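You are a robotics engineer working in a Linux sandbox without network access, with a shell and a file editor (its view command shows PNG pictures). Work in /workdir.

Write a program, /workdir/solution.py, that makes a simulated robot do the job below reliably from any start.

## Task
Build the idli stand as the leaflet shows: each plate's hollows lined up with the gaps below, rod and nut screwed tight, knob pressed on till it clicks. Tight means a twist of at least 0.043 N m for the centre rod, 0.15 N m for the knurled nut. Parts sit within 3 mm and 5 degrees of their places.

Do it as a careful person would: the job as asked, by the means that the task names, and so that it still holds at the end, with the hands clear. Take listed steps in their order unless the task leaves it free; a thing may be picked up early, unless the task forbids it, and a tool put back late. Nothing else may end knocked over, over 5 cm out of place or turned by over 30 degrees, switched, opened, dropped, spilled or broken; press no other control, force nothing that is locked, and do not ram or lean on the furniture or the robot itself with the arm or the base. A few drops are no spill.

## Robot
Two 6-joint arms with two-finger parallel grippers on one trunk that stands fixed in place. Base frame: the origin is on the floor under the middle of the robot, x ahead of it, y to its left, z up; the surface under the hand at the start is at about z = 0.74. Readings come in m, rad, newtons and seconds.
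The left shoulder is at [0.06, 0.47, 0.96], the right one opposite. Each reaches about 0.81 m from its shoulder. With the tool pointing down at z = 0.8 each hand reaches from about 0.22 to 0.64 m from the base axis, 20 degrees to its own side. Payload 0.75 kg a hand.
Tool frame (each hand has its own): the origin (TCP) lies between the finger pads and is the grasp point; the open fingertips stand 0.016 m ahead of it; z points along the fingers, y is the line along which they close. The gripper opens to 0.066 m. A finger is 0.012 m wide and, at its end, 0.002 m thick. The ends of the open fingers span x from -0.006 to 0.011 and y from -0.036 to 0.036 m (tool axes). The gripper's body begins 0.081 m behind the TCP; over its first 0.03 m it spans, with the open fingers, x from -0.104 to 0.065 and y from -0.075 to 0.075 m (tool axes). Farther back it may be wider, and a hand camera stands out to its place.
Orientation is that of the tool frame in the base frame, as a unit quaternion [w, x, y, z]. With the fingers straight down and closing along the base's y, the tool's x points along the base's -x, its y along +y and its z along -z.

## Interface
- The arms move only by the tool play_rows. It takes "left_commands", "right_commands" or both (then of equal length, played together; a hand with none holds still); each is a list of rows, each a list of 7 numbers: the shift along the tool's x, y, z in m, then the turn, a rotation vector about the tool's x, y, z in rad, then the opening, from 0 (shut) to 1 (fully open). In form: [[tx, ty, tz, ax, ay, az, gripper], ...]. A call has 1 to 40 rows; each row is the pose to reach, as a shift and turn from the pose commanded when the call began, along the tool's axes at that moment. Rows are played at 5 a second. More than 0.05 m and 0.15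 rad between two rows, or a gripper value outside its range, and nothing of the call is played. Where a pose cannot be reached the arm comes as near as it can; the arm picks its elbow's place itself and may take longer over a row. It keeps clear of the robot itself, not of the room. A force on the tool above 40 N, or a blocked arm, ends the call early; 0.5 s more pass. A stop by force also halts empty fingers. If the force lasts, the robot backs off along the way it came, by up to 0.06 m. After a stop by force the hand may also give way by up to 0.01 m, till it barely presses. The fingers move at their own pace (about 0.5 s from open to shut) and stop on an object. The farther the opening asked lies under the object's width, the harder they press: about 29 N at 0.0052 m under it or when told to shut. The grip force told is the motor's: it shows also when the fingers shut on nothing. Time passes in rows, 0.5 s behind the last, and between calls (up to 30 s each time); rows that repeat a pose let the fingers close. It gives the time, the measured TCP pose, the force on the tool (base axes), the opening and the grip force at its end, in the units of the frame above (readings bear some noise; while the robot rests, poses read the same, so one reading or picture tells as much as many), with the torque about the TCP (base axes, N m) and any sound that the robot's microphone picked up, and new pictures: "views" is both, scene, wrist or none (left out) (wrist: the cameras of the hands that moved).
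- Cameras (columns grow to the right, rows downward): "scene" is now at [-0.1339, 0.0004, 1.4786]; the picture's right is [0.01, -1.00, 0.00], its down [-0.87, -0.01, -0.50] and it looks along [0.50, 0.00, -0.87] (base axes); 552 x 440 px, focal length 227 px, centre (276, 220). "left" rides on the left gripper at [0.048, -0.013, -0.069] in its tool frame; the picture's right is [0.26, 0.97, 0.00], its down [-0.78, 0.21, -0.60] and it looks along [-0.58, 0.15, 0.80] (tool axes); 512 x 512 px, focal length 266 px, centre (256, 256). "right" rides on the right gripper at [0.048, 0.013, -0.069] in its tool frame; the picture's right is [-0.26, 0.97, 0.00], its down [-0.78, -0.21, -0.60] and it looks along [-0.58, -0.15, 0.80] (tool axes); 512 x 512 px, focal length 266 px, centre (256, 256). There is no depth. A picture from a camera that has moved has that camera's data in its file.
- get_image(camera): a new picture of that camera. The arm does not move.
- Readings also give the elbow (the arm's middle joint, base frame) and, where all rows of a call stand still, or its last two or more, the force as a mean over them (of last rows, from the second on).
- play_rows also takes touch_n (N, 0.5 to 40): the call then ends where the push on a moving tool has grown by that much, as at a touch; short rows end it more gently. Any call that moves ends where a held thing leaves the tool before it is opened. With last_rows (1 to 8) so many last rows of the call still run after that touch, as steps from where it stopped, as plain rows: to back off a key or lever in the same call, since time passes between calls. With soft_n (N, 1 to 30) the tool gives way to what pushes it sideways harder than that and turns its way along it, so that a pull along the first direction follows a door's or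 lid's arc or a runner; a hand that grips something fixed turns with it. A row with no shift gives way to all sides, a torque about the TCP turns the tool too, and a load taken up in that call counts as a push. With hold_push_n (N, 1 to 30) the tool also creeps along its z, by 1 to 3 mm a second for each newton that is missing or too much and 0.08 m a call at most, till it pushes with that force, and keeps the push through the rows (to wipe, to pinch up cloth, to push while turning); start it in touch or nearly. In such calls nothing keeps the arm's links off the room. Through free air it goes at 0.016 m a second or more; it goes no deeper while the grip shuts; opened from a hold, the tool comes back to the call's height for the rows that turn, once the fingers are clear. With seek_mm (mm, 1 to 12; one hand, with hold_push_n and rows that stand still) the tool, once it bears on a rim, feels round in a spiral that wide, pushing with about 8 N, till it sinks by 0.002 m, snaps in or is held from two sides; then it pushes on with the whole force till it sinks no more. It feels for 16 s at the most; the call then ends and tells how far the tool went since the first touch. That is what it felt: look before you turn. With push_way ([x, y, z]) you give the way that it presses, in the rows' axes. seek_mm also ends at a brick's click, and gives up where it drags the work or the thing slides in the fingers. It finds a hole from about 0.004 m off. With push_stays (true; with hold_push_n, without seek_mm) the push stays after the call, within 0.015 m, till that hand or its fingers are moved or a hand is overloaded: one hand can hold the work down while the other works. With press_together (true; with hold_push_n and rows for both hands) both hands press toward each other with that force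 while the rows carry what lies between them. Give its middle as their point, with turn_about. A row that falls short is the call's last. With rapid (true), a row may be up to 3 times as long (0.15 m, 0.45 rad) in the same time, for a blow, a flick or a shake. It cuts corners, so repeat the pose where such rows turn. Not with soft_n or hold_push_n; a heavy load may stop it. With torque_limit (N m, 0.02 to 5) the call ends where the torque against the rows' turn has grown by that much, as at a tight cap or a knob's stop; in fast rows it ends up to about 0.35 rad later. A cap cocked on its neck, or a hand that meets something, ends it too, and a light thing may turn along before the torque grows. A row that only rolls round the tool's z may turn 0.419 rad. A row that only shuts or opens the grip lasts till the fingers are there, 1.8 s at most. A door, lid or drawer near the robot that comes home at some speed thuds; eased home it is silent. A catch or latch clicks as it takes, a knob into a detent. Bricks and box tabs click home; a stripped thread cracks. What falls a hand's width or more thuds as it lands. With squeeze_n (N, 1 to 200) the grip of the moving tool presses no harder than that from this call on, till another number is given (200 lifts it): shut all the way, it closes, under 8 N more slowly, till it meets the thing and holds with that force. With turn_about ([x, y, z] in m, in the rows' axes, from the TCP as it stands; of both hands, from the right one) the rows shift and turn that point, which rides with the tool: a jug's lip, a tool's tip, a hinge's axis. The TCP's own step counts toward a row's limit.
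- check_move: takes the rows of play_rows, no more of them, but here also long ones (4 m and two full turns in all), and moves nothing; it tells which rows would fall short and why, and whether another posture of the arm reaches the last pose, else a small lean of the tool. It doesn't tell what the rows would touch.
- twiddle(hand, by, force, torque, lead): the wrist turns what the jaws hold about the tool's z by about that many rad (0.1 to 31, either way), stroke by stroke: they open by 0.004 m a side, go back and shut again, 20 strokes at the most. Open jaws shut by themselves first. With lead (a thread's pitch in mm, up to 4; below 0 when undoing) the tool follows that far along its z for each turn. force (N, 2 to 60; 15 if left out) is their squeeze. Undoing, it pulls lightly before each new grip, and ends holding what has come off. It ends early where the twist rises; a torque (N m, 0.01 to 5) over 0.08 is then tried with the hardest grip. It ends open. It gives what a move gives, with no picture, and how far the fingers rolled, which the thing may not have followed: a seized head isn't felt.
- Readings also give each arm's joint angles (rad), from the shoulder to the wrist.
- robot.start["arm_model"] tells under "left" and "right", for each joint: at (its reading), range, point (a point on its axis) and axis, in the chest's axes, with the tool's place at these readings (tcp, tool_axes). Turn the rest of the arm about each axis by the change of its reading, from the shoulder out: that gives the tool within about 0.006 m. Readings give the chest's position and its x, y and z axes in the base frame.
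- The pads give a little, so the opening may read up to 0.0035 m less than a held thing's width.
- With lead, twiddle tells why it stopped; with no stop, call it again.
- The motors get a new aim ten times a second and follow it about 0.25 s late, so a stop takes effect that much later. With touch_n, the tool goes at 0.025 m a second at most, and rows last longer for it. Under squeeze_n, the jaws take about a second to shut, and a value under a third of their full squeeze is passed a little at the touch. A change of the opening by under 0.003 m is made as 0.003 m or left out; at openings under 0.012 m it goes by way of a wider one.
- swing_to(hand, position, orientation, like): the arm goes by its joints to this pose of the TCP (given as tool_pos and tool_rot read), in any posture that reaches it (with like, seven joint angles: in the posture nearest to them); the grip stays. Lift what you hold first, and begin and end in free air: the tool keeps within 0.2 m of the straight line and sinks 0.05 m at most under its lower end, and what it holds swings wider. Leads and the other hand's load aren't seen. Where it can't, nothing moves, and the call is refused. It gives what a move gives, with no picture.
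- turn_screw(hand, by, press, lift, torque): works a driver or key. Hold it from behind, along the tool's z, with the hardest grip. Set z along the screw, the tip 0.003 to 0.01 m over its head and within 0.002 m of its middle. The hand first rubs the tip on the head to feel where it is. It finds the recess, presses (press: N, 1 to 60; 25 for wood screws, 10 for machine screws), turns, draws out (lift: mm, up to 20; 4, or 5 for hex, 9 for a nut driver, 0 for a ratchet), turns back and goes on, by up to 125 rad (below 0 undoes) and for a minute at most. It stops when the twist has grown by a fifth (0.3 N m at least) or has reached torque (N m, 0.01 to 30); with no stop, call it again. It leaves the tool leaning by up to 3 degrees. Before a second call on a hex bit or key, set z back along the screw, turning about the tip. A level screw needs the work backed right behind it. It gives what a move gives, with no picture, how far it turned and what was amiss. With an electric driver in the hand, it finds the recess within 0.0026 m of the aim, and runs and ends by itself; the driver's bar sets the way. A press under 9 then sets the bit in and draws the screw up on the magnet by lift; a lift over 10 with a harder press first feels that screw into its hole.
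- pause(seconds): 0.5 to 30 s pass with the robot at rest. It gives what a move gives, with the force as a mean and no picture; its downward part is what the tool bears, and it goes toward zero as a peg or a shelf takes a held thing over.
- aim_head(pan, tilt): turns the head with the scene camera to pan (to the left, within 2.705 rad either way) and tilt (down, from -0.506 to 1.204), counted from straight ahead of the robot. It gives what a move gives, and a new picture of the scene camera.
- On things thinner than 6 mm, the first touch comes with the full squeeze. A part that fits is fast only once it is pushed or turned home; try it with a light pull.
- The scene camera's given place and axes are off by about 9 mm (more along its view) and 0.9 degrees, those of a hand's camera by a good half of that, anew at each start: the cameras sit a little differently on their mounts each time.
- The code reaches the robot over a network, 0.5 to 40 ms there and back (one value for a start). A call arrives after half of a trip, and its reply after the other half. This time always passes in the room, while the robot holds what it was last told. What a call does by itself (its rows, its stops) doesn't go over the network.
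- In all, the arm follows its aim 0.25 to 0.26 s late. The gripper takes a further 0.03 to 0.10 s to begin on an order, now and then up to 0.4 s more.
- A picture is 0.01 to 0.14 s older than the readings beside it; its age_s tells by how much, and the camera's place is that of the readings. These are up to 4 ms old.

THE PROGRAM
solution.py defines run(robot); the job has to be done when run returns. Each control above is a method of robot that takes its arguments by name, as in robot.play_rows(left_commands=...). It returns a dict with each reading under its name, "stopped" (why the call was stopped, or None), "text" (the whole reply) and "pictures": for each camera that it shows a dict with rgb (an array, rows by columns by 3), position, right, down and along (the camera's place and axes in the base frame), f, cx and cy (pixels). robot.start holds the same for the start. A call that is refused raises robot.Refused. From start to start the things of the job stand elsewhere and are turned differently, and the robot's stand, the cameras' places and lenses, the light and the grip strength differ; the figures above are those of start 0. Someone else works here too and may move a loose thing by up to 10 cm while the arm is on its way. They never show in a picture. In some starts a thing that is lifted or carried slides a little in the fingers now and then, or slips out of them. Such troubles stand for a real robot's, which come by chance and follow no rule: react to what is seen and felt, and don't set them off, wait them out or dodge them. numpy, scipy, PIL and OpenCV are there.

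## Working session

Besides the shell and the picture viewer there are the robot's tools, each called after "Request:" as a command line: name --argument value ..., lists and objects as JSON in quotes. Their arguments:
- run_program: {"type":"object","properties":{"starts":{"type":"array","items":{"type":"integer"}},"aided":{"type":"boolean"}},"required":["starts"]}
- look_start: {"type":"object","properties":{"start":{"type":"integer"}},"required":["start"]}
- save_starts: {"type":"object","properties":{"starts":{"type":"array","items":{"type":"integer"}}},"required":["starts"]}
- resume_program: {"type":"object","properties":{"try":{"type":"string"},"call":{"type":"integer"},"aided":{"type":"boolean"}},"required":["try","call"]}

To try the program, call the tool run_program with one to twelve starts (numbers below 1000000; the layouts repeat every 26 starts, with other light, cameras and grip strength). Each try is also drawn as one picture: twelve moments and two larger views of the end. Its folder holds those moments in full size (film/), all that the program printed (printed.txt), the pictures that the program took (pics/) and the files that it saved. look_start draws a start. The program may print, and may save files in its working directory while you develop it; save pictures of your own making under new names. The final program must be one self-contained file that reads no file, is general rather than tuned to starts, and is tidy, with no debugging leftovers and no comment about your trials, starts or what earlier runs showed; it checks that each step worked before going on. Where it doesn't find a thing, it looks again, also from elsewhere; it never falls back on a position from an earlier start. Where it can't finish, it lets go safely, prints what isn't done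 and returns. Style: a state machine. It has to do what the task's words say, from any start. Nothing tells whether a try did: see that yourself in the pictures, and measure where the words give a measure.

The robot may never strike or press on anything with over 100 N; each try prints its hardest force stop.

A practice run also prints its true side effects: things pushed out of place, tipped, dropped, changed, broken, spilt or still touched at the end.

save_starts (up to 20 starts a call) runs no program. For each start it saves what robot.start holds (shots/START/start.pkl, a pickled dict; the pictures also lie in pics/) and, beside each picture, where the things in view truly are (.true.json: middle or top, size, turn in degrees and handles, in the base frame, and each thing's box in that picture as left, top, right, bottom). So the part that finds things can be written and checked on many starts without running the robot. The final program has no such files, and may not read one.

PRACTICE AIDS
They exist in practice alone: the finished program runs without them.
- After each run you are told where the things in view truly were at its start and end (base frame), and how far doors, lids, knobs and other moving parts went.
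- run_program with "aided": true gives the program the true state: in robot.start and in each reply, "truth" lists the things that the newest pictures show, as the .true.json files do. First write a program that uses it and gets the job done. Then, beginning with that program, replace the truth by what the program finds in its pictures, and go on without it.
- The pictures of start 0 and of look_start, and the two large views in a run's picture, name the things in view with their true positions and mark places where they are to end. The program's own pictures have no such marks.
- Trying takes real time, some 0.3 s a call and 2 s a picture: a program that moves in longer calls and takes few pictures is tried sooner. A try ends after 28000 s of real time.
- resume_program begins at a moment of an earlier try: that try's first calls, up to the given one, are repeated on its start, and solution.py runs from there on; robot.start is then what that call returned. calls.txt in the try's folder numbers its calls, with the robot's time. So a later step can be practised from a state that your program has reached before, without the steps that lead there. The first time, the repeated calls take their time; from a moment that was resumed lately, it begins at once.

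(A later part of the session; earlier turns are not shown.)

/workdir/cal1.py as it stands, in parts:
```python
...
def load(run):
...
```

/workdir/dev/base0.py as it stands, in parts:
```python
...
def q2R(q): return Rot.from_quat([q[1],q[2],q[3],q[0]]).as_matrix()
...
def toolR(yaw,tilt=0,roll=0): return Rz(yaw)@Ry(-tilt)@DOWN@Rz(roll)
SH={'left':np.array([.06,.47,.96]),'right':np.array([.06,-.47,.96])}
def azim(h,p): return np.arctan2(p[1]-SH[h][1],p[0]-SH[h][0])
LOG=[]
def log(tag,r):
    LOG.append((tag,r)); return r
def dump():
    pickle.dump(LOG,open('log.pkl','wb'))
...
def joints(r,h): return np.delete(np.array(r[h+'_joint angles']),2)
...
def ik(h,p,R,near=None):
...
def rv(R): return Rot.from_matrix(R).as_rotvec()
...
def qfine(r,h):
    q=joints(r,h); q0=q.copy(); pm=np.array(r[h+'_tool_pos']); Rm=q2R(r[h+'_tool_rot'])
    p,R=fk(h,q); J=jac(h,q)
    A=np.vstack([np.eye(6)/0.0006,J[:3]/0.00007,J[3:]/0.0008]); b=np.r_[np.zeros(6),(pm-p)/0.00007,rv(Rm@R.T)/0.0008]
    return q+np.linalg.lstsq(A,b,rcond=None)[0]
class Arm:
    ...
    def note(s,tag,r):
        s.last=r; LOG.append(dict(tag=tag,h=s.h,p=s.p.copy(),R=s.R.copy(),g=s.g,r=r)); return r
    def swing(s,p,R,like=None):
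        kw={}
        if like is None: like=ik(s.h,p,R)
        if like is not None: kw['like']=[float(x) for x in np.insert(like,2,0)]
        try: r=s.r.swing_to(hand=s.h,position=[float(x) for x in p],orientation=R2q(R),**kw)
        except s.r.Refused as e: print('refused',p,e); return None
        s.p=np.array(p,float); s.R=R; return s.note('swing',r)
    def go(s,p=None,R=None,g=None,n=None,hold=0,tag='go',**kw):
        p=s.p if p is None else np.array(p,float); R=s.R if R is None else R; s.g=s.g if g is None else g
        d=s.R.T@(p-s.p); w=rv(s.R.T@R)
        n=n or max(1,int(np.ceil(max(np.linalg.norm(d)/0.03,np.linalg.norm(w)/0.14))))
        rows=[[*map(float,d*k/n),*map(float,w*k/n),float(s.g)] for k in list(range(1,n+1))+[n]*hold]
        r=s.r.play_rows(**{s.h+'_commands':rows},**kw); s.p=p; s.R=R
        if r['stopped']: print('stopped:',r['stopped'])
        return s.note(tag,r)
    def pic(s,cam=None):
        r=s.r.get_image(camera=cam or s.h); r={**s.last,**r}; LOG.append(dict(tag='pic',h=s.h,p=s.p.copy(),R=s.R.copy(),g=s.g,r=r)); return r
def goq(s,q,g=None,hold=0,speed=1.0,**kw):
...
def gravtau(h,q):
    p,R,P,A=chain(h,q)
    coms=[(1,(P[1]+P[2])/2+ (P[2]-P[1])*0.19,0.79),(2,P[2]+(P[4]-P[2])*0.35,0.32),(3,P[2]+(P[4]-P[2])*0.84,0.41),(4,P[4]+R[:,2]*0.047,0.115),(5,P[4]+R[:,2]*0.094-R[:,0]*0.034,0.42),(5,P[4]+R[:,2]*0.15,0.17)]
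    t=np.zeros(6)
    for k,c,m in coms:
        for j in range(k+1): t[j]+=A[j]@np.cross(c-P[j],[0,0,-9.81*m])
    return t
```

```bash
cd /workdir; cat dev/base0.py > solution.py; cat >> solution.py <<'E'
def run(robot):
    A={h:Arm(robot,h) for h in SH}
    rng=np.random.default_rng(1)
    park={'left':([0.25,0.45,1.1],toolR(0,0.3)),'right':([0.25,-0.45,1.1],toolR(0,0.3))}
    for h in A: A[h].goq(ik(h,*park[h]))
    for h in A:
        a=A[h]; sg=1 if h=='left' else -1; n=0
        while n<10:
            p=np.array([rng.uniform(.3,.68),sg*rng.uniform(0.0,.45),rng.uniform(.99,1.05) if h=='left' else rng.uniform(.84,1.0)])
            R=toolR(azim(h,p)+rng.uniform(-.5,.5),rng.uniform(0,0.9))
            q=ik(h,p,R)
            if q is None or q[2]<0.5 or abs(q[4])<0.25 or abs(q[3])>1.3: continue
            a.goq(q); a.note('p1',robot.pause(seconds=0.5)); a.note('p2',robot.pause(seconds=0.5));a.note('p3',robot.pause(seconds=4)); n+=1
            s=rng.choice([-1,1],6)
            for d in (0.04,0.044,0.047,0.049,0.06,0.02,0.016,0.013,0.011,0.0):
                a.goq(q+s*d,hold=1); LOG[-1]['tag']='step'
            a.note('p4',robot.pause(seconds=3))
        a.goq(ik(h,*park[h]))
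    dump()
E
```

```text
(no output)
```

Request:
run_program --starts '[0,31]'

```text
start 0: the program ran to its end; ended at 452 s after 304 calls; force stops 0; side effects: none; picture: runs/007_start0/film.png
truly, at the start (base frame, m): three-legged stand foot middle [0.522, 0.0, 0.766], turned -90.0 degrees; idli plate middle [0.581, 0.35, 0.764], turned -80.0 degrees; spacer sleeve middle [0.439, 0.229, 0.759], turned 120.0 degrees; idli plate middle [0.387, 0.417, 0.762], turned -154.0 degrees; spacer sleeve middle [0.371, 0.175, 0.759], turned -36.0 degrees; idli plate middle [0.582, 0.167, 0.764], turned -172.0 degrees; spacer sleeve middle [0.343, -0.117, 0.759], turned -90.0 degrees; idli plate middle [0.667, -0.344, 0.762], turned -83.0 degrees; spacer sleeve middle [0.315, 0.06, 0.747], turned 15.0 degrees; idli plate middle [0.39, -0.419, 0.762], turned -24.0 degrees; spacer sleeve middle [0.367, -0.012, 0.759], turned -143.0 degrees; wide washer middle [0.495, -0.135, 0.763], turned -90.0 degrees; centre rod middle [0.395, 0.125, 0.845], turned -90.0 degrees; knurled nut middle [0.418, 0.025, 0.758], turned -167.0 degrees; black lifting knob middle [0.675, -0.134, 0.753], turned -150.0 degrees; green work board middle [0.495, 0.0, 0.755], turned -90.0 degrees
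truly, at the end (base frame, m): three-legged stand foot middle [0.522, 0.0, 0.766], turned -90.0 degrees; idli plate middle [0.581, 0.35, 0.764], turned -80.0 degrees; spacer sleeve middle [0.439, 0.229, 0.759], turned 120.0 degrees; idli plate middle [0.387, 0.417, 0.762], turned -154.0 degrees; spacer sleeve middle [0.371, 0.175, 0.759], turned -36.0 degrees; idli plate middle [0.582, 0.167, 0.764], turned -172.0 degrees; spacer sleeve middle [0.343, -0.117, 0.759], turned -90.0 degrees; idli plate middle [0.667, -0.344, 0.762], turned -83.0 degrees; spacer sleeve middle [0.315, 0.06, 0.747], turned 15.0 degrees; idli plate middle [0.39, -0.419, 0.762], turned -24.0 degrees; spacer sleeve middle [0.367, -0.012, 0.759], turned -143.0 degrees; wide washer middle [0.495, -0.135, 0.763], turned -90.0 degrees; centre rod middle [0.395, 0.125, 0.845], turned -90.0 degrees; knurled nut middle [0.418, 0.025, 0.758], turned -167.0 degrees; black lifting knob middle [0.675, -0.134, 0.753], turned -150.0 degrees

start 31: the program ran to its end; ended at 441 s after 304 calls; force stops 0; side effects: none; picture: runs/007_start31/film.png
truly, at the start (base frame, m): three-legged stand foot middle [0.522, 0.0, 0.766], turned -90.0 degrees; idli plate middle [0.581, 0.35, 0.764], turned -80.0 degrees; spacer sleeve middle [0.34, 0.187, 0.759], turned 167.0 degrees; idli plate middle [0.409, 0.345, 0.764], turned -15.0 degrees; spacer sleeve middle [0.444, -0.112, 0.759], turned -3.0 degrees; idli plate middle [0.57, 0.175, 0.764], turned -50.0 degrees; spacer sleeve middle [0.354, -0.219, 0.759], turned -42.0 degrees; idli plate middle [0.631, -0.293, 0.764], turned 26.0 degrees; spacer sleeve middle [0.45, -0.182, 0.759], turned -5.0 degrees; idli plate middle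 [0.409, -0.345, 0.764], turned -65.0 degrees; spacer sleeve middle [0.407, -0.041, 0.759], turned -14.0 degrees; wide washer middle [0.495, -0.135, 0.763], turned -90.0 degrees; centre rod middle [0.395, 0.125, 0.845], turned -90.0 degrees; knurled nut middle [0.338, -0.009, 0.758], turned -13.0 degrees; black lifting knob middle [0.552, -0.125, 0.765], turned -114.0 degrees; green work board middle [0.495, 0.0, 0.755], turned -90.0 degrees
truly, at the end (base frame, m): three-legged stand foot middle [0.522, 0.0, 0.766], turned -90.0 degrees; idli plate middle [0.581, 0.35, 0.764], turned -80.0 degrees; spacer sleeve middle [0.34, 0.187, 0.759], turned 167.0 degrees; idli plate middle [0.409, 0.345, 0.764], turned -15.0 degrees; spacer sleeve middle [0.444, -0.112, 0.759], turned -3.0 degrees; idli plate middle [0.57, 0.175, 0.764], turned -50.0 degrees; spacer sleeve middle [0.354, -0.219, 0.759], turned -42.0 degrees; idli plate middle [0.631, -0.293, 0.764], turned 26.0 degrees; spacer sleeve middle [0.45, -0.182, 0.759], turned -5.0 degrees; idli plate middle [0.409, -0.345, 0.764], turned -65.0 degrees; spacer sleeve middle [0.407, -0.041, 0.759], turned -14.0 degrees; wide washer middle [0.495, -0.135, 0.763], turned -90.0 degrees; centre rod middle [0.395, 0.125, 0.845], turned -90.0 degrees; knurled nut middle [0.338, -0.009, 0.758], turned -13.0 degrees; black lifting knob middle [0.552, -0.125, 0.765], turned -114.0 degrees
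```

```bash
cd /workdir; cat > t.py <<'E'
exec(open('dev/base0.py').read())
L=pickle.load(open(f'runs/007_start0/log.pkl','rb'))
k=0
for e in L[2:32]:
    h=e['h']; q=qfine(e['r'],h); qc=ik(h,e['p'],e['R'],q)
    if e['tag']=='goq': q0=qc; print('q',q0.round(2),'tau',gravtau(h,q).round(2))
    print(e['tag'],np.round((qc-q0)*1000).astype(int),np.round((q-qc)*1000,1),e['r'][h+'_wrist_force'])
for run in ('007_start0','007_start31'):
  L=pickle.load(open(f'runs/{run}/log.pkl','rb'))
  for h in SH:
    E=[];T=[];D=[];prev=None;idx=0;I=[]
    for e in L:
        if e['h']!=h: continue
        q=qfine(e['r'],h); qc=ik(h,e['p'],e['R'],q)
        idx=idx+1 if e['tag']=='step' else 0
        if idx in (2,3,4,5,7,8,9,10): E.append(q-qc);T.append(gravtau(h,q));D.append(qc-prev);I.append(idx)
        prev=qc
    E,T,D,I=map(np.array,(E,T,D,I))
    for j in range(6):
        A=np.c_[np.ones(len(E)),T[:,j],np.sign(D[:,j]),np.sign(D[:,j])*np.abs(T[:,j])]
        if j!=1: A=A[:,[0,2]]
        c=np.linalg.lstsq(A,E[:,j]*1000,rcond=None)[0]
        print(run,h,j,c.round(2),np.std(A@c-E[:,j]*1000).round(2))
E
python3 t.py
```

```text
q [ 0.16  0.12  1.66 -0.15  1.13  0.56] tau [0.   5.4  3.62 0.15 0.27 0.  ]
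goq [0 0 0 0 0 0] [ -6.1  -7.1  12.   15.8   4.8 -13.4] [-7.8, 1.7, -1.6]
p1 [0 0 0 0 0 0] [ -6.1  -6.7  11.4  16.    3.2 -14. ] [-8.4, 2.0, -1.4]
p2 [0 0 0 0 0 0] [ -6.2  -6.    9.9  15.9   3.6 -14. ] [-7.8, 2.1, -1.2]
p3 [0 0 0 0 0 0] [ -5.9  -4.7   7.7  15.8   1.4 -14. ] [-7.2, 1.5, -1.3]
step [ 40 -40 -40  40 -40 -40] [-5.5 18.   6.3 12.2  7.3 -3.9] [0.9, 0.6, -4.1]
step [ 44 -44 -44  44 -44 -44] [-9.1 22.1  1.5 15.7 11.2 -3.8] [0.7, -0.5, -4.7]
step [ 47 -47 -47  47 -47 -47] [-5.4 18.9  2.2 12.1  7.4 -0.6] [6.1, -0.4, -1.5]
step [ 49 -49 -49  49 -49 -49] [-5.6 19.8  3.6 10.5  7.4 -2.1] [1.0, 0.2, -4.0]
step [ 60 -60 -60  60 -60 -60] [-9.4 16.3  4.6 16.   9.5 -8.4] [3.8, -1.2, -3.2]
step [ 20 -20 -20  20 -20 -20] [-3.  -9.2  1.8 20.5 -7.5 -9.6] [-0.5, 0.1, 2.0]
step [ 16 -16 -16  16 -16 -16] [ -3.2  -6.4  -0.9  21.4  -4.5 -13.4] [1.5, -0.5, 3.7]
step [ 13 -13 -13  13 -13 -13] [ -0.4  -6.   -1.8  17.1  -4.  -10.4] [0.4, 0.1, 3.3]
step [ 11 -11 -11  11 -11 -11] [ -2.2  -6.6  -2.4  19.4  -4.2 -12.4] [0.3, -1.0, 3.0]
step [0 0 0 0 0 0] [ -2.4  -3.1  -8.4  16.    1.3 -11. ] [-0.6, 0.5, 1.4]
p4 [0 0 0 0 0 0] [ -3.1  -2.8  -6.1  16.2   2.  -11.2] [-0.5, 0.1, 2.0]
q [ 0.79  0.12  1.57  0.13  1.03 -0.31] tau [ 0.    5.63  3.79 -0.11  0.39  0.  ]
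goq [0 0 0 0 0 0] [-0.5  2.1  2.2 -3.1  9.6  5.5] [-5.4, 4.9, -2.5]
p1 [0 0 0 0 0 0] [-0.3  2.2  1.1 -3.1  9.8  5.6] [-4.6, 5.0, -2.4]
p2 [0 0 0 0 0 0] [ 0.1  2.2  0.3 -3.2  9.   5.4] [-4.5, 5.1, -3.0]
p3 [0 0 0 0 0 0] [ 0.3  2.6 -2.2 -3.3  8.3  5.5] [-2.7, 2.8, -1.6]
step [-40  40  40  40 -40  40] [  3.5  -1.5 -13.4  -1.9   4.7  -1.6] [1.4, -1.2, 3.8]
step [-44  44  44  44 -44  44] [  2.8  -2.4 -12.7   0.8   5.7  -5.1] [-0.6, -1.0, 3.6]
step [-47  47  47  47 -47  47] [  3.3  -4.2 -11.6  -0.5   5.9   0.8] [2.0, -0.9, 3.6]
step [-49  49  49  49 -49  49] [  2.3  -4.2 -11.6  -0.6   5.9  -1.1] [0.2, -0.5, 3.0]
step [-60  60  60  60 -60  60] [ -0.6  -7.  -10.8  -1.5   9.1  -3.7] [0.3, -0.1, 3.3]
step [-20  20  20  20 -20  20] [-1.8 14.6 10.2  4.4 -0.8 -0.3] [-0.4, -0.9, -5.9]
step [-16  16  16  16 -16  16] [-5.8 16.5  4.   4.4  5.6  2.5] [-0.2, -0.5, -4.9]
step [-13  13  13  13 -13  13] [-4.3 11.9  7.1  2.6  3.2  3.7] [4.5, -4.7, -1.2]
step [-11  11  11  11 -11  11] [-1.6 14.3  8.4  0.4  1.1  5.6] [1.8, -1.1, -3.9]
step [0 0 0 0 0 0] [-0.7 14.3 11.2 -4.  -3.3  9.3] [1.7, -0.9, -5.3]
p4 [0 0 0 0 0 0] [-0.6 12.7  8.9  1.4 -1.4  1.1] [1.6, -2.5, -4.5]
007_start0 left 0 [-2.72 -2.26] 2.62
007_start0 left 1 [-13.31   3.28  -6.07  -1.1 ] 2.84
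007_start0 left 2 [-0.8  -5.03] 6.11
007_start0 left 3 [ 7.63 -2.49] 5.66
007_start0 left 4 [ 2.8 -2.5] 4.66
007_start0 left 5 [-3.81 -2.52] 4.86
007_start0 right 0 [-0.84 -2.05] 2.08
007_start0 right 1 [-15.37   3.38  -4.34  -1.35] 2.22
007_start0 right 2 [ 2.11 -5.93] 4.08
007_start0 right 3 [ 4.51 -1.59] 6.13
007_start0 right 4 [ 1.44 -2.02] 3.73
007_start0 right 5 [-0.09 -2.59] 5.38
007_start31 left 0 [-2.74 -2.21] 2.33
007_start31 left 1 [-14.24   3.72  -2.88  -1.71] 2.73
007_start31 left 2 [-2.66 -6.29] 7.5
007_start31 left 3 [ 8.19 -2.67] 5.94
007_start31 left 4 [ 4.77 -2.38] 5.53
007_start31 left 5 [-2.98 -1.25] 4.56
007_start31 right 0 [-1.5  -1.45] 2.0
007_start31 right 1 [-14.25   3.35  -2.99  -1.6 ] 2.54
007_start31 right 2 [ 0.38 -5.28] 4.45
007_start31 right 3 [ 6.56 -1.49] 7.04
007_start31 right 4 [ 2.68 -1.57] 4.16
007_start31 right 5 [-3.76 -0.9 ] 6.7
```

```bash
cd /workdir; cat dev/base0.py > solution.py; cat >> solution.py <<'E'
def run(robot):
    A={h:Arm(robot,h) for h in SH}
    A['left'].goq(ik('left',[0.25,0.45,1.1],toolR(0,0.3)))
    a=A['right']
    p=np.array([0.45,-0.15,0.9]); R=toolR(0.7,0.45)
    a.goq(ik('right',p,R),hold=3)
    def show(t):
        r=a.last; q=qfine(r,'right'); qc=ik('right',a.p,a.R,q)
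        print(t,np.round((a.p-p)*1000,1),np.round((np.array(r['right_tool_pos'])-p)*1000,1),np.round(rv(q2R(r['right_tool_rot'])@a.R.T)*1000).astype(int),np.round((q-qc)*1000).astype(int),r['right_wrist_force'])
    for ax in range(3):
        d=np.zeros(3); d[ax]=0.001
        for k in [15,15.5,16,16.5,17,17.5,18,18.5,19,19.5,20,20,20,0]:
            a.go(p+d*k); show('xyz'[ax])
    a.swing(p,R); show('swing')
    a.go(p+[0,0,0.02]); show('up')
    a.swing(p,R); show('swing')
    a.swing(p+[0,0,0.001],R); show('swing')
    print(a.last['clock'])
    a.swing(p+[0,0,0.002],R); show('swing')
    print(a.last['clock'])
E
```

```text
(no output)
```

Request:
run_program --starts '[0]'

```text
start 0: the program ran to its end; ended at 41 s after 49 calls; force stops 0; side effects: none; picture: runs/008_start0/film.png
truly, at the start (base frame, m): three-legged stand foot middle [0.522, 0.0, 0.766], turned -90.0 degrees; idli plate middle [0.581, 0.35, 0.764], turned -80.0 degrees; spacer sleeve middle [0.439, 0.229, 0.759], turned 120.0 degrees; idli plate middle [0.387, 0.417, 0.762], turned -154.0 degrees; spacer sleeve middle [0.371, 0.175, 0.759], turned -36.0 degrees; idli plate middle [0.582, 0.167, 0.764], turned -172.0 degrees; spacer sleeve middle [0.343, -0.117, 0.759], turned -90.0 degrees; idli plate middle [0.667, -0.344, 0.762], turned -83.0 degrees; spacer sleeve middle [0.315, 0.06, 0.747], turned 15.0 degrees; idli plate middle [0.39, -0.419, 0.762], turned -24.0 degrees; spacer sleeve middle [0.367, -0.012, 0.759], turned -143.0 degrees; wide washer middle [0.495, -0.135, 0.763], turned -90.0 degrees; centre rod middle [0.395, 0.125, 0.845], turned -90.0 degrees; knurled nut middle [0.418, 0.025, 0.758], turned -167.0 degrees; black lifting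 knob middle [0.675, -0.134, 0.753], turned -150.0 degrees; green work board middle [0.495, 0.0, 0.755], turned -90.0 degrees
truly, at the end (base frame, m): three-legged stand foot middle [0.522, 0.0, 0.766], turned -90.0 degrees; idli plate middle [0.581, 0.35, 0.764], turned -80.0 degrees; spacer sleeve middle [0.439, 0.229, 0.759], turned 120.0 degrees; idli plate middle [0.387, 0.417, 0.762], turned -154.0 degrees; spacer sleeve middle [0.371, 0.175, 0.759], turned -36.0 degrees; idli plate middle [0.582, 0.167, 0.764], turned -172.0 degrees; spacer sleeve middle [0.343, -0.117, 0.759], turned -90.0 degrees; idli plate middle [0.667, -0.344, 0.762], turned -83.0 degrees; spacer sleeve middle [0.315, 0.06, 0.747], turned 15.0 degrees; idli plate middle [0.39, -0.419, 0.762], turned -24.0 degrees; spacer sleeve middle [0.367, -0.012, 0.759], turned -143.0 degrees; wide washer middle [0.495, -0.135, 0.763], turned -90.0 degrees; centre rod middle [0.395, 0.125, 0.845], turned -90.0 degrees; knurled nut middle [0.418, 0.025, 0.758], turned -167.0 degrees; black lifting knob middle [0.675, -0.134, 0.753], turned -150.0 degrees; green work board middle [0.495, 0.0, 0.755], turned -90.0 degrees
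 0. ] [-1.5 14.2  0.6] [2 2 0] [-3 -8 11  6 -3 -7] [-6.3, -6.6, -0.3]
y [ 0. 17.  0.] [-1.5 14.8  0.6] [2 2 2] [-3 -8 12  6 -4 -7] [-7.5, -6.4, -0.2]
y [ 0.  17.5  0. ] [-1.6 15.8  0.6] [2 2 2] [-2 -7  9  5  0 -5] [-7.0, -6.7, -0.1]
y [ 0. 18.  0.] [-1.5 15.9  0.7] [2 2 2] [-2 -8 10  5 -1 -6] [-6.6, -6.1, -0.1]
y [ 0.  18.5  0. ] [-1.6 16.6  0.6] [2 2 0] [-2 -8 11  6 -2 -5] [-7.6, -7.2, -0.4]
y [ 0. 19.  0.] [-1.6 16.7  0.7] [2 2 0] [-3 -9 11  7 -2 -7] [-4.9, -7.2, 0.6]
y [ 0.  19.5  0. ] [-2.1 17.3  0.8] [2 2 0] [ -2 -10  12   6  -2  -5] [-5.4, -6.0, -1.1]
y [ 0. 20.  0.] [-1.5 18.   0.6] [2 2 0] [-3 -8 10  6 -2 -6] [-8.0, -5.9, -0.4]
y [ 0. 20.  0.] [-1.4 18.1  0.7] [2 2 0] [-2 -8 10  6 -1 -6] [-7.3, -5.6, -0.3]
y [ 0. 20.  0.] [-1.3 18.2  0.8] [2 2 0] [-2 -8  9  6 -2 -6] [-6.1, -6.0, 0.2]
y [0. 0. 0.] [-0.4  0.4 -7.1] [-8 14 -1] [ 0 18 -6  3  5  0] [8.3, 7.3, -1.9]
z [ 0.  0. 15.] [-4.5 -2.4  3.1] [-13  20   1] [ 1 13 16  5 -5 -3] [-0.5, 1.4, -6.4]
z [ 0.   0.  15.5] [-3.9 -2.1  4.3] [-13  20   1] [ 0 14 13  5 -2 -3] [0.4, 0.6, -5.1]
z [ 0.  0. 16.] [-3.8 -2.   4.7] [-13  20   1] [ 0 14 12  5 -2 -3] [0.1, -0.3, -6.4]
z [ 0.   0.  16.5] [-3.7 -2.1  5.3] [-13  20   1] [ 0 14 13  5 -3 -3] [1.0, 1.0, -5.0]
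z [ 0.  0. 17.] [-3.7 -2.1  5.5] [-13  20   1] [ 0 14 13  5 -3 -3] [0.2, -0.3, -5.4]
z [ 0.   0.  17.5] [-4.  -1.9  5.9] [-14  22   3] [ 1 15 12  5 -1 -4] [-0.5, 0.2, -6.2]
z [ 0.  0. 18.] [-3.9 -1.8  6.3] [-14  22   3] [ 1 15 12  5 -2 -4] [0.4, 0.7, -6.1]
z [ 0.   0.  18.5] [-3.7 -1.7  6.6] [-13  20   2] [ 1 16 12  5 -3 -4] [1.6, 0.2, -5.9]
z [ 0.  0. 19.] [-3.6 -1.6  6.9] [-13  20   2] [ 1 16 13  5 -5 -4] [-0.2, 0.0, -5.0]
z [ 0.   0.  19.5] [-3.8 -1.9  7.1] [-14  22   3] [ 1 17 12  5 -2 -4] [1.1, 0.1, -7.3]
z [ 0.  0. 20.] [-3.1 -1.4  8.4] [-13  20   2] [ 0 17  9  5 -1 -4] [0.0, -0.8, -5.6]
z [ 0.  0. 20.] [-2.9 -1.3  8.8] [-13  20   2] [ 0 16  8  5 -1 -4] [0.1, -0.4, -6.1]
z [ 0.  0. 20.] [-2.9 -1.3  9.1] [-12  19   0] [ 0 16  9  5 -2 -3] [-0.1, 0.4, -5.3]
z [0. 0. 0.] [0.3 0.9 6.4] [ 7 -5 -1] [  0 -11  -4   5   6  -2] [1.1, 1.1, 4.0]
swing [0. 0. 0.] [-0.6  0.1 -3.3] [-4  9 -1] [ 0  7 -1  4  3 -2] [0.1, -0.4, 2.3]
up [ 0.  0. 20.] [-5.6 -3.6 -1. ] [-28  37   1] [ 1 31 16  4  1 -3] [0.2, 0.6, -7.1]
swing [0. 0. 0.] [-1.5 -0.9 -2.2] [-7 10  1] [ 0  3 -1  2 10 -2] [0.6, 1.3, 3.9]
swing [0. 0. 1.] [-1.7 -0.9 -3.5] [-8 11  1] [ 0  7  1  3  6 -2] [-0.9, -1.7, 2.0]
40.4
swing [0. 0. 2.] [-1.8 -1.  -3.6] [-8 11  1] [ 0  9  3  3  3 -3] [-1.6, -0.7, 1.1]
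41.1
```

```bash
cd /workdir; cat $(ls -d runs/* | tail -1)/printed.txt
```

```text
x [15.  0.  0.] [11.2 -1.  -1.2] [-3  4  1] [ 3 -7 14  0 -2  2] [-7.4, -5.0, 0.7]
x [15.5  0.   0. ] [12.3  0.  -0.8] [1 4 2] [ 3 -5 10  2 -3  1] [-7.3, -6.7, -0.3]
x [16.  0.  0.] [13.4  0.6  0. ] [2 2 2] [ 3 -5  8  3 -3  0] [-7.4, -5.7, -0.6]
x [16.5  0.   0. ] [13.9  0.3  0.1] [2 2 2] [ 3 -6  8  4 -2  0] [-7.1, -4.6, -0.6]
x [17.  0.  0.] [14.1  0.2  0.2] [2 2 2] [ 3 -7 10  4 -3 -1] [-7.4, -5.8, -0.1]
x [17.5  0.   0. ] [14.  -0.1  0.1] [1 4 2] [ 3 -8 11  3 -2  0] [-7.6, -5.6, -1.1]
x [18.  0.  0.] [15.  -0.1  0.8] [2 2 3] [ 2 -8  9  5 -1 -3] [-7.1, -4.9, -0.6]
x [18.5  0.   0. ] [15.2 -0.1  0.8] [2 2 3] [ 3 -9 11  4 -2 -2] [-6.4, -4.5, 0.5]
x [19.  0.  0.] [15.4 -0.2  0.9] [2 2 3] [  3 -10  12   4  -2  -1] [-6.4, -5.5, 1.1]
x [19.5  0.   0. ] [16.4 -0.6  0.7] [2 2 3] [ 2 -9 12  5 -3 -3] [-8.2, -5.8, -1.2]
x [20.  0.  0.] [16.6 -0.5  0.4] [2 2 3] [ 2 -9 13  4 -3 -2] [-8.2, -6.6, 0.0]
x [20.  0.  0.] [16.7 -0.4  0.5] [2 2 3] [ 2 -9 12  4 -3 -2] [-7.7, -6.3, -0.6]
x [20.  0.  0.] [16.8 -0.4  0.5] [2 2 3] [ 2 -8 11  4 -2 -2] [-7.6, -6.0, -0.2]
x [0. 0. 0.] [ 0.3  0.8 -7.9] [-7 14  1] [-1 21 -9  8  4 -7] [9.0, 7.9, -1.6]
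y [ 0. 15.  0.] [-2.5 13.6 -0.1] [1 4 2] [ 0 -7 11  7 -2 -7] [-6.0, -6.9, 0.0]
y [ 0.  15.5  0. ] [-2.3 13.7  0.1] [2 2 3] [-1 -8 13  7 -3 -8] [-6.9, -5.9, -0.4]
y [ 0. 16.  0.] [-1.6 14.1  0.5] [2 2 0] [-2 -8 11  5 -3 -5] [-7.2, -5.4, -0.8]
y [ 0.  16.5  0. ] [-1.5 14.2  0.6] [2 2 0] [-3 -8 11  6 -3 -7] [-6.3, -6.6, -0.3]
y [ 0. 17.  0.] [-1.5 14.8  0.6] [2 2 2] [-3 -8 12  6 -4 -7] [-7.5, -6.4, -0.2]
y [ 0.  17.5  0. ] [-1.6 15.8  0.6] [2 2 2] [-2 -7  9  5  0 -5] [-7.0, -6.7, -0.1]
y [ 0. 18.  0.] [-1.5 15.9  0.7] [2 2 2] [-2 -8 10  5 -1 -6] [-6.6, -6.1, -0.1]
y [ 0.  18.5  0. ] [-1.6 16.6  0.6] [2 2 0] [-2 -8 11  6 -2 -5] [-7.6, -7.2, -0.4]
y [ 0. 19.  0.] [-1.6 16.7  0.7] [2 2 0] [-3 -9 11  7 -2 -7] [-4.9, -7.2, 0.6]
y [ 0.  19.5  0. ] [-2.1 17.3  0.8] [2 2 0] [ -2 -10  12   6  -2  -5] [-5.4, -6.0, -1.1]
y [ 0. 20.  0.] [-1.5 18.   0.6] [2 2 0] [-3 -8 10  6 -2 -6] [-8.0, -5.9, -0.4]
y [ 0. 20.  0.] [-1.4 18.1  0.7] [2 2 0] [-2 -8 10  6 -1 -6] [-7.3, -5.6, -0.3]
y [ 0. 20.  0.] [-1.3 18.2  0.8] [2 2 0] [-2 -8  9  6 -2 -6] [-6.1, -6.0, 0.2]
y [0. 0. 0.] [-0.4  0.4 -7.1] [-8 14 -1] [ 0 18 -6  3  5  0] [8.3, 7.3, -1.9]
z [ 0.  0. 15.] [-4.5 -2.4  3.1] [-13  20   1] [ 1 13 16  5 -5 -3] [-0.5, 1.4, -6.4]
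z [ 0.   0.  15.5] [-3.9 -2.1  4.3] [-13  20   1] [ 0 14 13  5 -2 -3] [0.4, 0.6, -5.1]
z [ 0.  0. 16.] [-3.8 -2.   4.7] [-13  20   1] [ 0 14 12  5 -2 -3] [0.1, -0.3, -6.4]
z [ 0.   0.  16.5] [-3.7 -2.1  5.3] [-13  20   1] [ 0 14 13  5 -3 -3] [1.0, 1.0, -5.0]
z [ 0.  0. 17.] [-3.7 -2.1  5.5] [-13  20   1] [ 0 14 13  5 -3 -3] [0.2, -0.3, -5.4]
z [ 0.   0.  17.5] [-4.  -1.9  5.9] [-14  22   3] [ 1 15 12  5 -1 -4] [-0.5, 0.2, -6.2]
z [ 0.  0. 18.] [-3.9 -1.8  6.3] [-14  22   3] [ 1 15 12  5 -2 -4] [0.4, 0.7, -6.1]
z [ 0.   0.  18.5] [-3.7 -1.7  6.6] [-13  20   2] [ 1 16 12  5 -3 -4] [1.6, 0.2, -5.9]
z [ 0.  0. 19.] [-3.6 -1.6  6.9] [-13  20   2] [ 1 16 13  5 -5 -4] [-0.2, 0.0, -5.0]
z [ 0.   0.  19.5] [-3.8 -1.9  7.1] [-14  22   3] [ 1 17 12  5 -2 -4] [1.1, 0.1, -7.3]
z [ 0.  0. 20.] [-3.1 -1.4  8.4] [-13  20   2] [ 0 17  9  5 -1 -4] [0.0, -0.8, -5.6]
z [ 0.  0. 20.] [-2.9 -1.3  8.8] [-13  20   2] [ 0 16  8  5 -1 -4] [0.1, -0.4, -6.1]
z [ 0.  0. 20.] [-2.9 -1.3  9.1] [-12  19   0] [ 0 16  9  5 -2 -3] [-0.1, 0.4, -5.3]
z [0. 0. 0.] [0.3 0.9 6.4] [ 7 -5 -1] [  0 -11  -4   5   6  -2] [1.1, 1.1, 4.0]
swing [0. 0. 0.] [-0.6  0.1 -3.3] [-4  9 -1] [ 0  7 -1  4  3 -2] [0.1, -0.4, 2.3]
up [ 0.  0. 20.] [-5.6 -3.6 -1. ] [-28  37   1] [ 1 31 16  4  1 -3] [0.2, 0.6, -7.1]
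swing [0. 0. 0.] [-1.5 -0.9 -2.2] [-7 10  1] [ 0  3 -1  2 10 -2] [0.6, 1.3, 3.9]
swing [0. 0. 1.] [-1.7 -0.9 -3.5] [-8 11  1] [ 0  7  1  3  6 -2] [-0.9, -1.7, 2.0]
40.4
swing [0. 0. 2.] [-1.8 -1.  -3.6] [-8 11  1] [ 0  9  3  3  3 -3] [-1.6, -0.7, 1.1]
41.1
```

```bash
cd /workdir
cat dev/base0.py > solution.py; cat >> solution.py <<'E'
def run(robot):
    A={h:Arm(robot,h) for h in SH}
    rng=np.random.default_rng(2)
    for h in A:
        a=A[h]; a.swing(a.p+[0,0,0.02],a.R,like=joints(robot.start,h))
    park={'left':([0.25,0.45,1.1],toolR(0,0.3)),'right':([0.25,-0.45,1.1],toolR(0,0.3))}
    for h in A: A[h].goq(ik(h,*park[h]))
    for h in A:
        a=A[h]; sg=1 if h=='left' else -1; n=0
        a.goq(ik(h,[0.55,sg*0.3,1.2],toolR(-sg*0.2,1.0)),hold=3)
        for g in (1,0.6,0.3,0.0): a.go(g=g,hold=3); a.pic(); LOG[-1]['tag']='finger'
        a.go(g=1,hold=3)
        while n<14:
            p=np.array([rng.uniform(.3,.62),sg*rng.uniform(0.0,.45),rng.uniform(.99,1.05) if h=='left' else rng.uniform(.86,1.0)])
            R=toolR(azim(h,p)+rng.uniform(-1,1),rng.uniform(-0.3,0.6),rng.uniform(-.6,.6)+(np.pi*0.8*rng.choice([-1,1]) if rng.random()<0.2 else 0))
            q=ik(h,p,R)
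            if q is None or q[2]<0.5 or abs(q[4])<0.25 or abs(q[3])>1.5: continue
            look=R@np.array([-.58,0,.8]); g=p-look*(p[2]-.75)/look[2]
            if look[2]>-0.6 or not(.35<g[0]<.7 and abs(g[1])<.4): continue
            a.goq(q,hold=4); a.pic(); n+=1
            s=rng.choice([-1,1],6)
            for d in (0.04,0.046,0.052,0.01,0.004,-0.002):
                a.goq(q+s*d,hold=1); LOG[-1]['tag']='step'
        a.goq(ik(h,*park[h]))
    dump()
E
```

```text
(no output)
```

Request:
run_program --starts '[0,5]'

```text
start 0: the program ran to its end; ended at 308 s after 250 calls; force stops 0; side effects: none; picture: runs/009_start0/film.png
truly, at the start (base frame, m): three-legged stand foot middle [0.522, 0.0, 0.766], turned -90.0 degrees; idli plate middle [0.581, 0.35, 0.764], turned -80.0 degrees; spacer sleeve middle [0.439, 0.229, 0.759], turned 120.0 degrees; idli plate middle [0.387, 0.417, 0.762], turned -154.0 degrees; spacer sleeve middle [0.371, 0.175, 0.759], turned -36.0 degrees; idli plate middle [0.582, 0.167, 0.764], turned -172.0 degrees; spacer sleeve middle [0.343, -0.117, 0.759], turned -90.0 degrees; idli plate middle [0.667, -0.344, 0.762], turned -83.0 degrees; spacer sleeve middle [0.315, 0.06, 0.747], turned 15.0 degrees; idli plate middle [0.39, -0.419, 0.762], turned -24.0 degrees; spacer sleeve middle [0.367, -0.012, 0.759], turned -143.0 degrees; wide washer middle [0.495, -0.135, 0.763], turned -90.0 degrees; centre rod middle [0.395, 0.125, 0.845], turned -90.0 degrees; knurled nut middle [0.418, 0.025, 0.758], turned -167.0 degrees; black lifting knob middle [0.675, -0.134, 0.753], turned -150.0 degrees; green work board middle [0.495, 0.0, 0.755], turned -90.0 degrees
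truly, at the end (base frame, m): three-legged stand foot middle [0.522, 0.0, 0.766], turned -90.0 degrees; idli plate middle [0.581, 0.35, 0.764], turned -80.0 degrees; spacer sleeve middle [0.439, 0.229, 0.759], turned 120.0 degrees; idli plate middle [0.387, 0.417, 0.762], turned -154.0 degrees; spacer sleeve middle [0.371, 0.175, 0.759], turned -36.0 degrees; idli plate middle [0.582, 0.167, 0.764], turned -172.0 degrees; spacer sleeve middle [0.343, -0.117, 0.759], turned -90.0 degrees; idli plate middle [0.667, -0.344, 0.762], turned -83.0 degrees; idli plate middle [0.39, -0.419, 0.762], turned -24.0 degrees; wide washer middle [0.495, -0.135, 0.763], turned -90.0 degrees; centre rod middle [0.395, 0.125, 0.845], turned -90.0 degrees; knurled nut middle [0.418, 0.025, 0.758], turned -167.0 degrees; black lifting knob middle [0.675, -0.134, 0.753], turned -150.0 degrees

start 5: the program ran to its end; ended at 300 s after 250 calls; force stops 0; side effects: none; picture: runs/009_start5/film.png
truly, at the start (base frame, m): three-legged stand foot middle [0.522, 0.0, 0.766], turned -90.0 degrees; idli plate middle [0.581, 0.35, 0.764], turned -80.0 degrees; spacer sleeve middle [0.34, 0.187, 0.759], turned 167.0 degrees; idli plate middle [0.409, 0.345, 0.764], turned -15.0 degrees; spacer sleeve middle [0.444, -0.112, 0.759], turned -3.0 degrees; idli plate middle [0.57, 0.175, 0.764], turned -50.0 degrees; spacer sleeve middle [0.354, -0.219, 0.759], turned -42.0 degrees; idli plate middle [0.631, -0.293, 0.764], turned 26.0 degrees; spacer sleeve middle [0.45, -0.182, 0.759], turned -5.0 degrees; idli plate middle [0.409, -0.345, 0.764], turned -65.0 degrees; spacer sleeve middle [0.407, -0.041, 0.759], turned -14.0 degrees; wide washer middle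 [0.495, -0.135, 0.763], turned -90.0 degrees; centre rod middle [0.395, 0.125, 0.845], turned -90.0 degrees; knurled nut middle [0.338, -0.009, 0.758], turned -13.0 degrees; black lifting knob middle [0.552, -0.125, 0.765], turned -114.0 degrees; green work board middle [0.495, 0.0, 0.755], turned -90.0 degrees
truly, at the end (base frame, m): three-legged stand foot middle [0.522, 0.0, 0.766], turned -90.0 degrees; idli plate middle [0.581, 0.35, 0.764], turned -80.0 degrees; spacer sleeve middle [0.34, 0.187, 0.759], turned 167.0 degrees; idli plate middle [0.409, 0.345, 0.764], turned -15.0 degrees; spacer sleeve middle [0.444, -0.112, 0.759], turned -3.0 degrees; idli plate middle [0.57, 0.175, 0.764], turned -50.0 degrees; spacer sleeve middle [0.354, -0.219, 0.759], turned -42.0 degrees; idli plate middle [0.631, -0.293, 0.764], turned 26.0 degrees; spacer sleeve middle [0.45, -0.182, 0.759], turned -5.0 degrees; idli plate middle [0.409, -0.345, 0.764], turned -65.0 degrees; spacer sleeve middle [0.407, -0.041, 0.759], turned -14.0 degrees; wide washer middle [0.495, -0.135, 0.763], turned -90.0 degrees; centre rod middle [0.395, 0.125, 0.845], turned -90.0 degrees; knurled nut middle [0.338, -0.009, 0.758], turned -13.0 degrees; black lifting knob middle [0.552, -0.125, 0.765], turned -114.0 degrees
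```

```bash
cd /workdir; cat > t.py <<'E'
exec(open('dev/base0.py').read())
import glob
ims=[]
for run in sorted(glob.glob('runs/009*')):
  L=pickle.load(open(f'{run}/log.pkl','rb'))
  for h in SH:
    E=[];T=[];D=[];prev=None;idx=0;I=[];B=[]
    for e in L:
        if e['h']!=h: continue
        if e['tag']=='finger': ims.append(e['r']['pictures'][h]['rgb'][::-1,::-1]); print(e['r'][h+'_finger_gap'],end=' ')
        if e['tag'] in('finger','pic'): continue
        q=qfine(e['r'],h); qc=ik(h,e['p'],e['R'],q)
        idx=idx+1 if e['tag']=='step' else 0
        if idx in (2,3,5,6): E.append(q-qc);T.append(gravtau(h,q));D.append(qc-prev);I.append(idx)
        if e['tag']=='goq' and prev is not None: B.append((q-qc,gravtau(h,q),qc-prev))
        prev=qc
    E,T,D,I=map(np.array,(E,T,D,I)); B=np.array(B)
    for j in range(6):
        def des(T,D):
            A=np.c_[np.ones(len(T)),T[:,j],np.sign(D[:,j]),np.sign(D[:,j])*np.abs(T[:,j])]
            return A if j==1 else A[:,:3] if j in (3,4,5) else A[:,[0,2]]
        A=des(T,D); c=np.linalg.lstsq(A,E[:,j]*1000,rcond=None)[0]
        A2=des(B[:,1],B[:,2]); c2=np.linalg.lstsq(A2,B[:,0,j]*1000,rcond=None)[0]
        print(run[5:],h,j,c.round(2),np.std(A@c-E[:,j]*1000).round(2),'big',c2.round(2),np.std(A2@c2-B[:,0,j]*1000).round(2))
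cv2.imwrite('view/a.png',(255*(np.vstack([np.hstack(ims[:4]),np.hstack(ims[4:8])])[...,::-1]/255)**0.6).astype(np.uint8))
E
python3 t.py
```

```text
0.066 0.0399 0.0201 0.0 009_start0 left 0 [ 0.25 -3.34] 1.89 big [-0.2  -1.09] 2.95
009_start0 left 1 [-0.35  2.73 -5.38 -1.18] 3.29 big [ 4.88  1.9  -5.27 -0.92] 4.81
009_start0 left 2 [ 8.98 -5.73] 5.83 big [ 7.09 -6.79] 4.8
009_start0 left 3 [-1.77  6.58 -3.62] 2.2 big [-0.58  5.05 -2.44] 2.4
009_start0 left 4 [ 0.45 -4.34 -4.51] 3.56 big [ 1.78 -0.93 -2.8 ] 3.88
009_start0 left 5 [  0.06 -15.21  -2.04] 3.0 big [ 0.38 26.93 -2.46] 3.54
0.066 0.0399 0.0201 0.0 009_start0 right 0 [-0.16 -1.84] 1.82 big [-0.26 -0.59] 3.34
009_start0 right 1 [ 0.59  2.54 -6.39 -0.9 ] 3.78 big [ 2.88  2.11 -4.62 -1.26] 3.38
009_start0 right 2 [ 9.5  -6.92] 4.76 big [ 9.81 -7.78] 5.21
009_start0 right 3 [ -132.51 -1743.46    88.99] 546.79 big [-0.45 17.83 -1.2 ] 1.95
009_start0 right 4 [  183.72 -1000.26   -83.4 ] 385.76 big [ 0.09  3.36 -2.41] 3.74
009_start0 right 5 [ 148.7  8535.63  117.25] 541.0 big [  0.3  133.84  -4.5 ] 3.56
0.0659 0.04 0.02 0.0 009_start5 left 0 [ 0.13 -2.18] 1.61 big [-0.   -1.34] 1.62
009_start5 left 1 [ 6.65  1.73 -4.3  -1.46] 2.95 big [ 2.76  2.06 -6.36 -0.77] 4.66
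009_start5 left 2 [ 9.   -5.31] 5.39 big [ 8.77 -8.73] 4.52
009_start5 left 3 [-0.88  9.06 -2.41] 2.59 big [-0.48  6.34 -1.8 ] 1.9
009_start5 left 4 [-0.22  6.3  -1.91] 4.1 big [ 0.91  5.71 -3.83] 2.51
009_start5 left 5 [-0.3   4.87 -1.98] 2.77 big [-0.91 60.5  -3.56] 2.75
0.0659 0.04 0.02 0.0 009_start5 right 0 [ 0.39 -2.23] 1.7 big [ 1.14 -1.31] 3.35
009_start5 right 1 [-3.07  3.05 -3.56 -1.5 ] 2.7 big [ 2.74  2.19 -1.2  -2.01] 2.27
009_start5 right 2 [10.2 -5.6] 4.03 big [10.24 -9.12] 3.78
009_start5 right 3 [ -131.68 -1708.12    89.5 ] 546.97 big [-0.91 13.37 -2.02] 2.43
009_start5 right 4 [ 179.78 -968.87  -81.67] 385.24 big [-1.39  5.35 -4.16] 2.69
009_start5 right 5 [ 148.85 8436.07  117.83] 541.12 big [ 0.34 82.98 -5.64] 3.5
```

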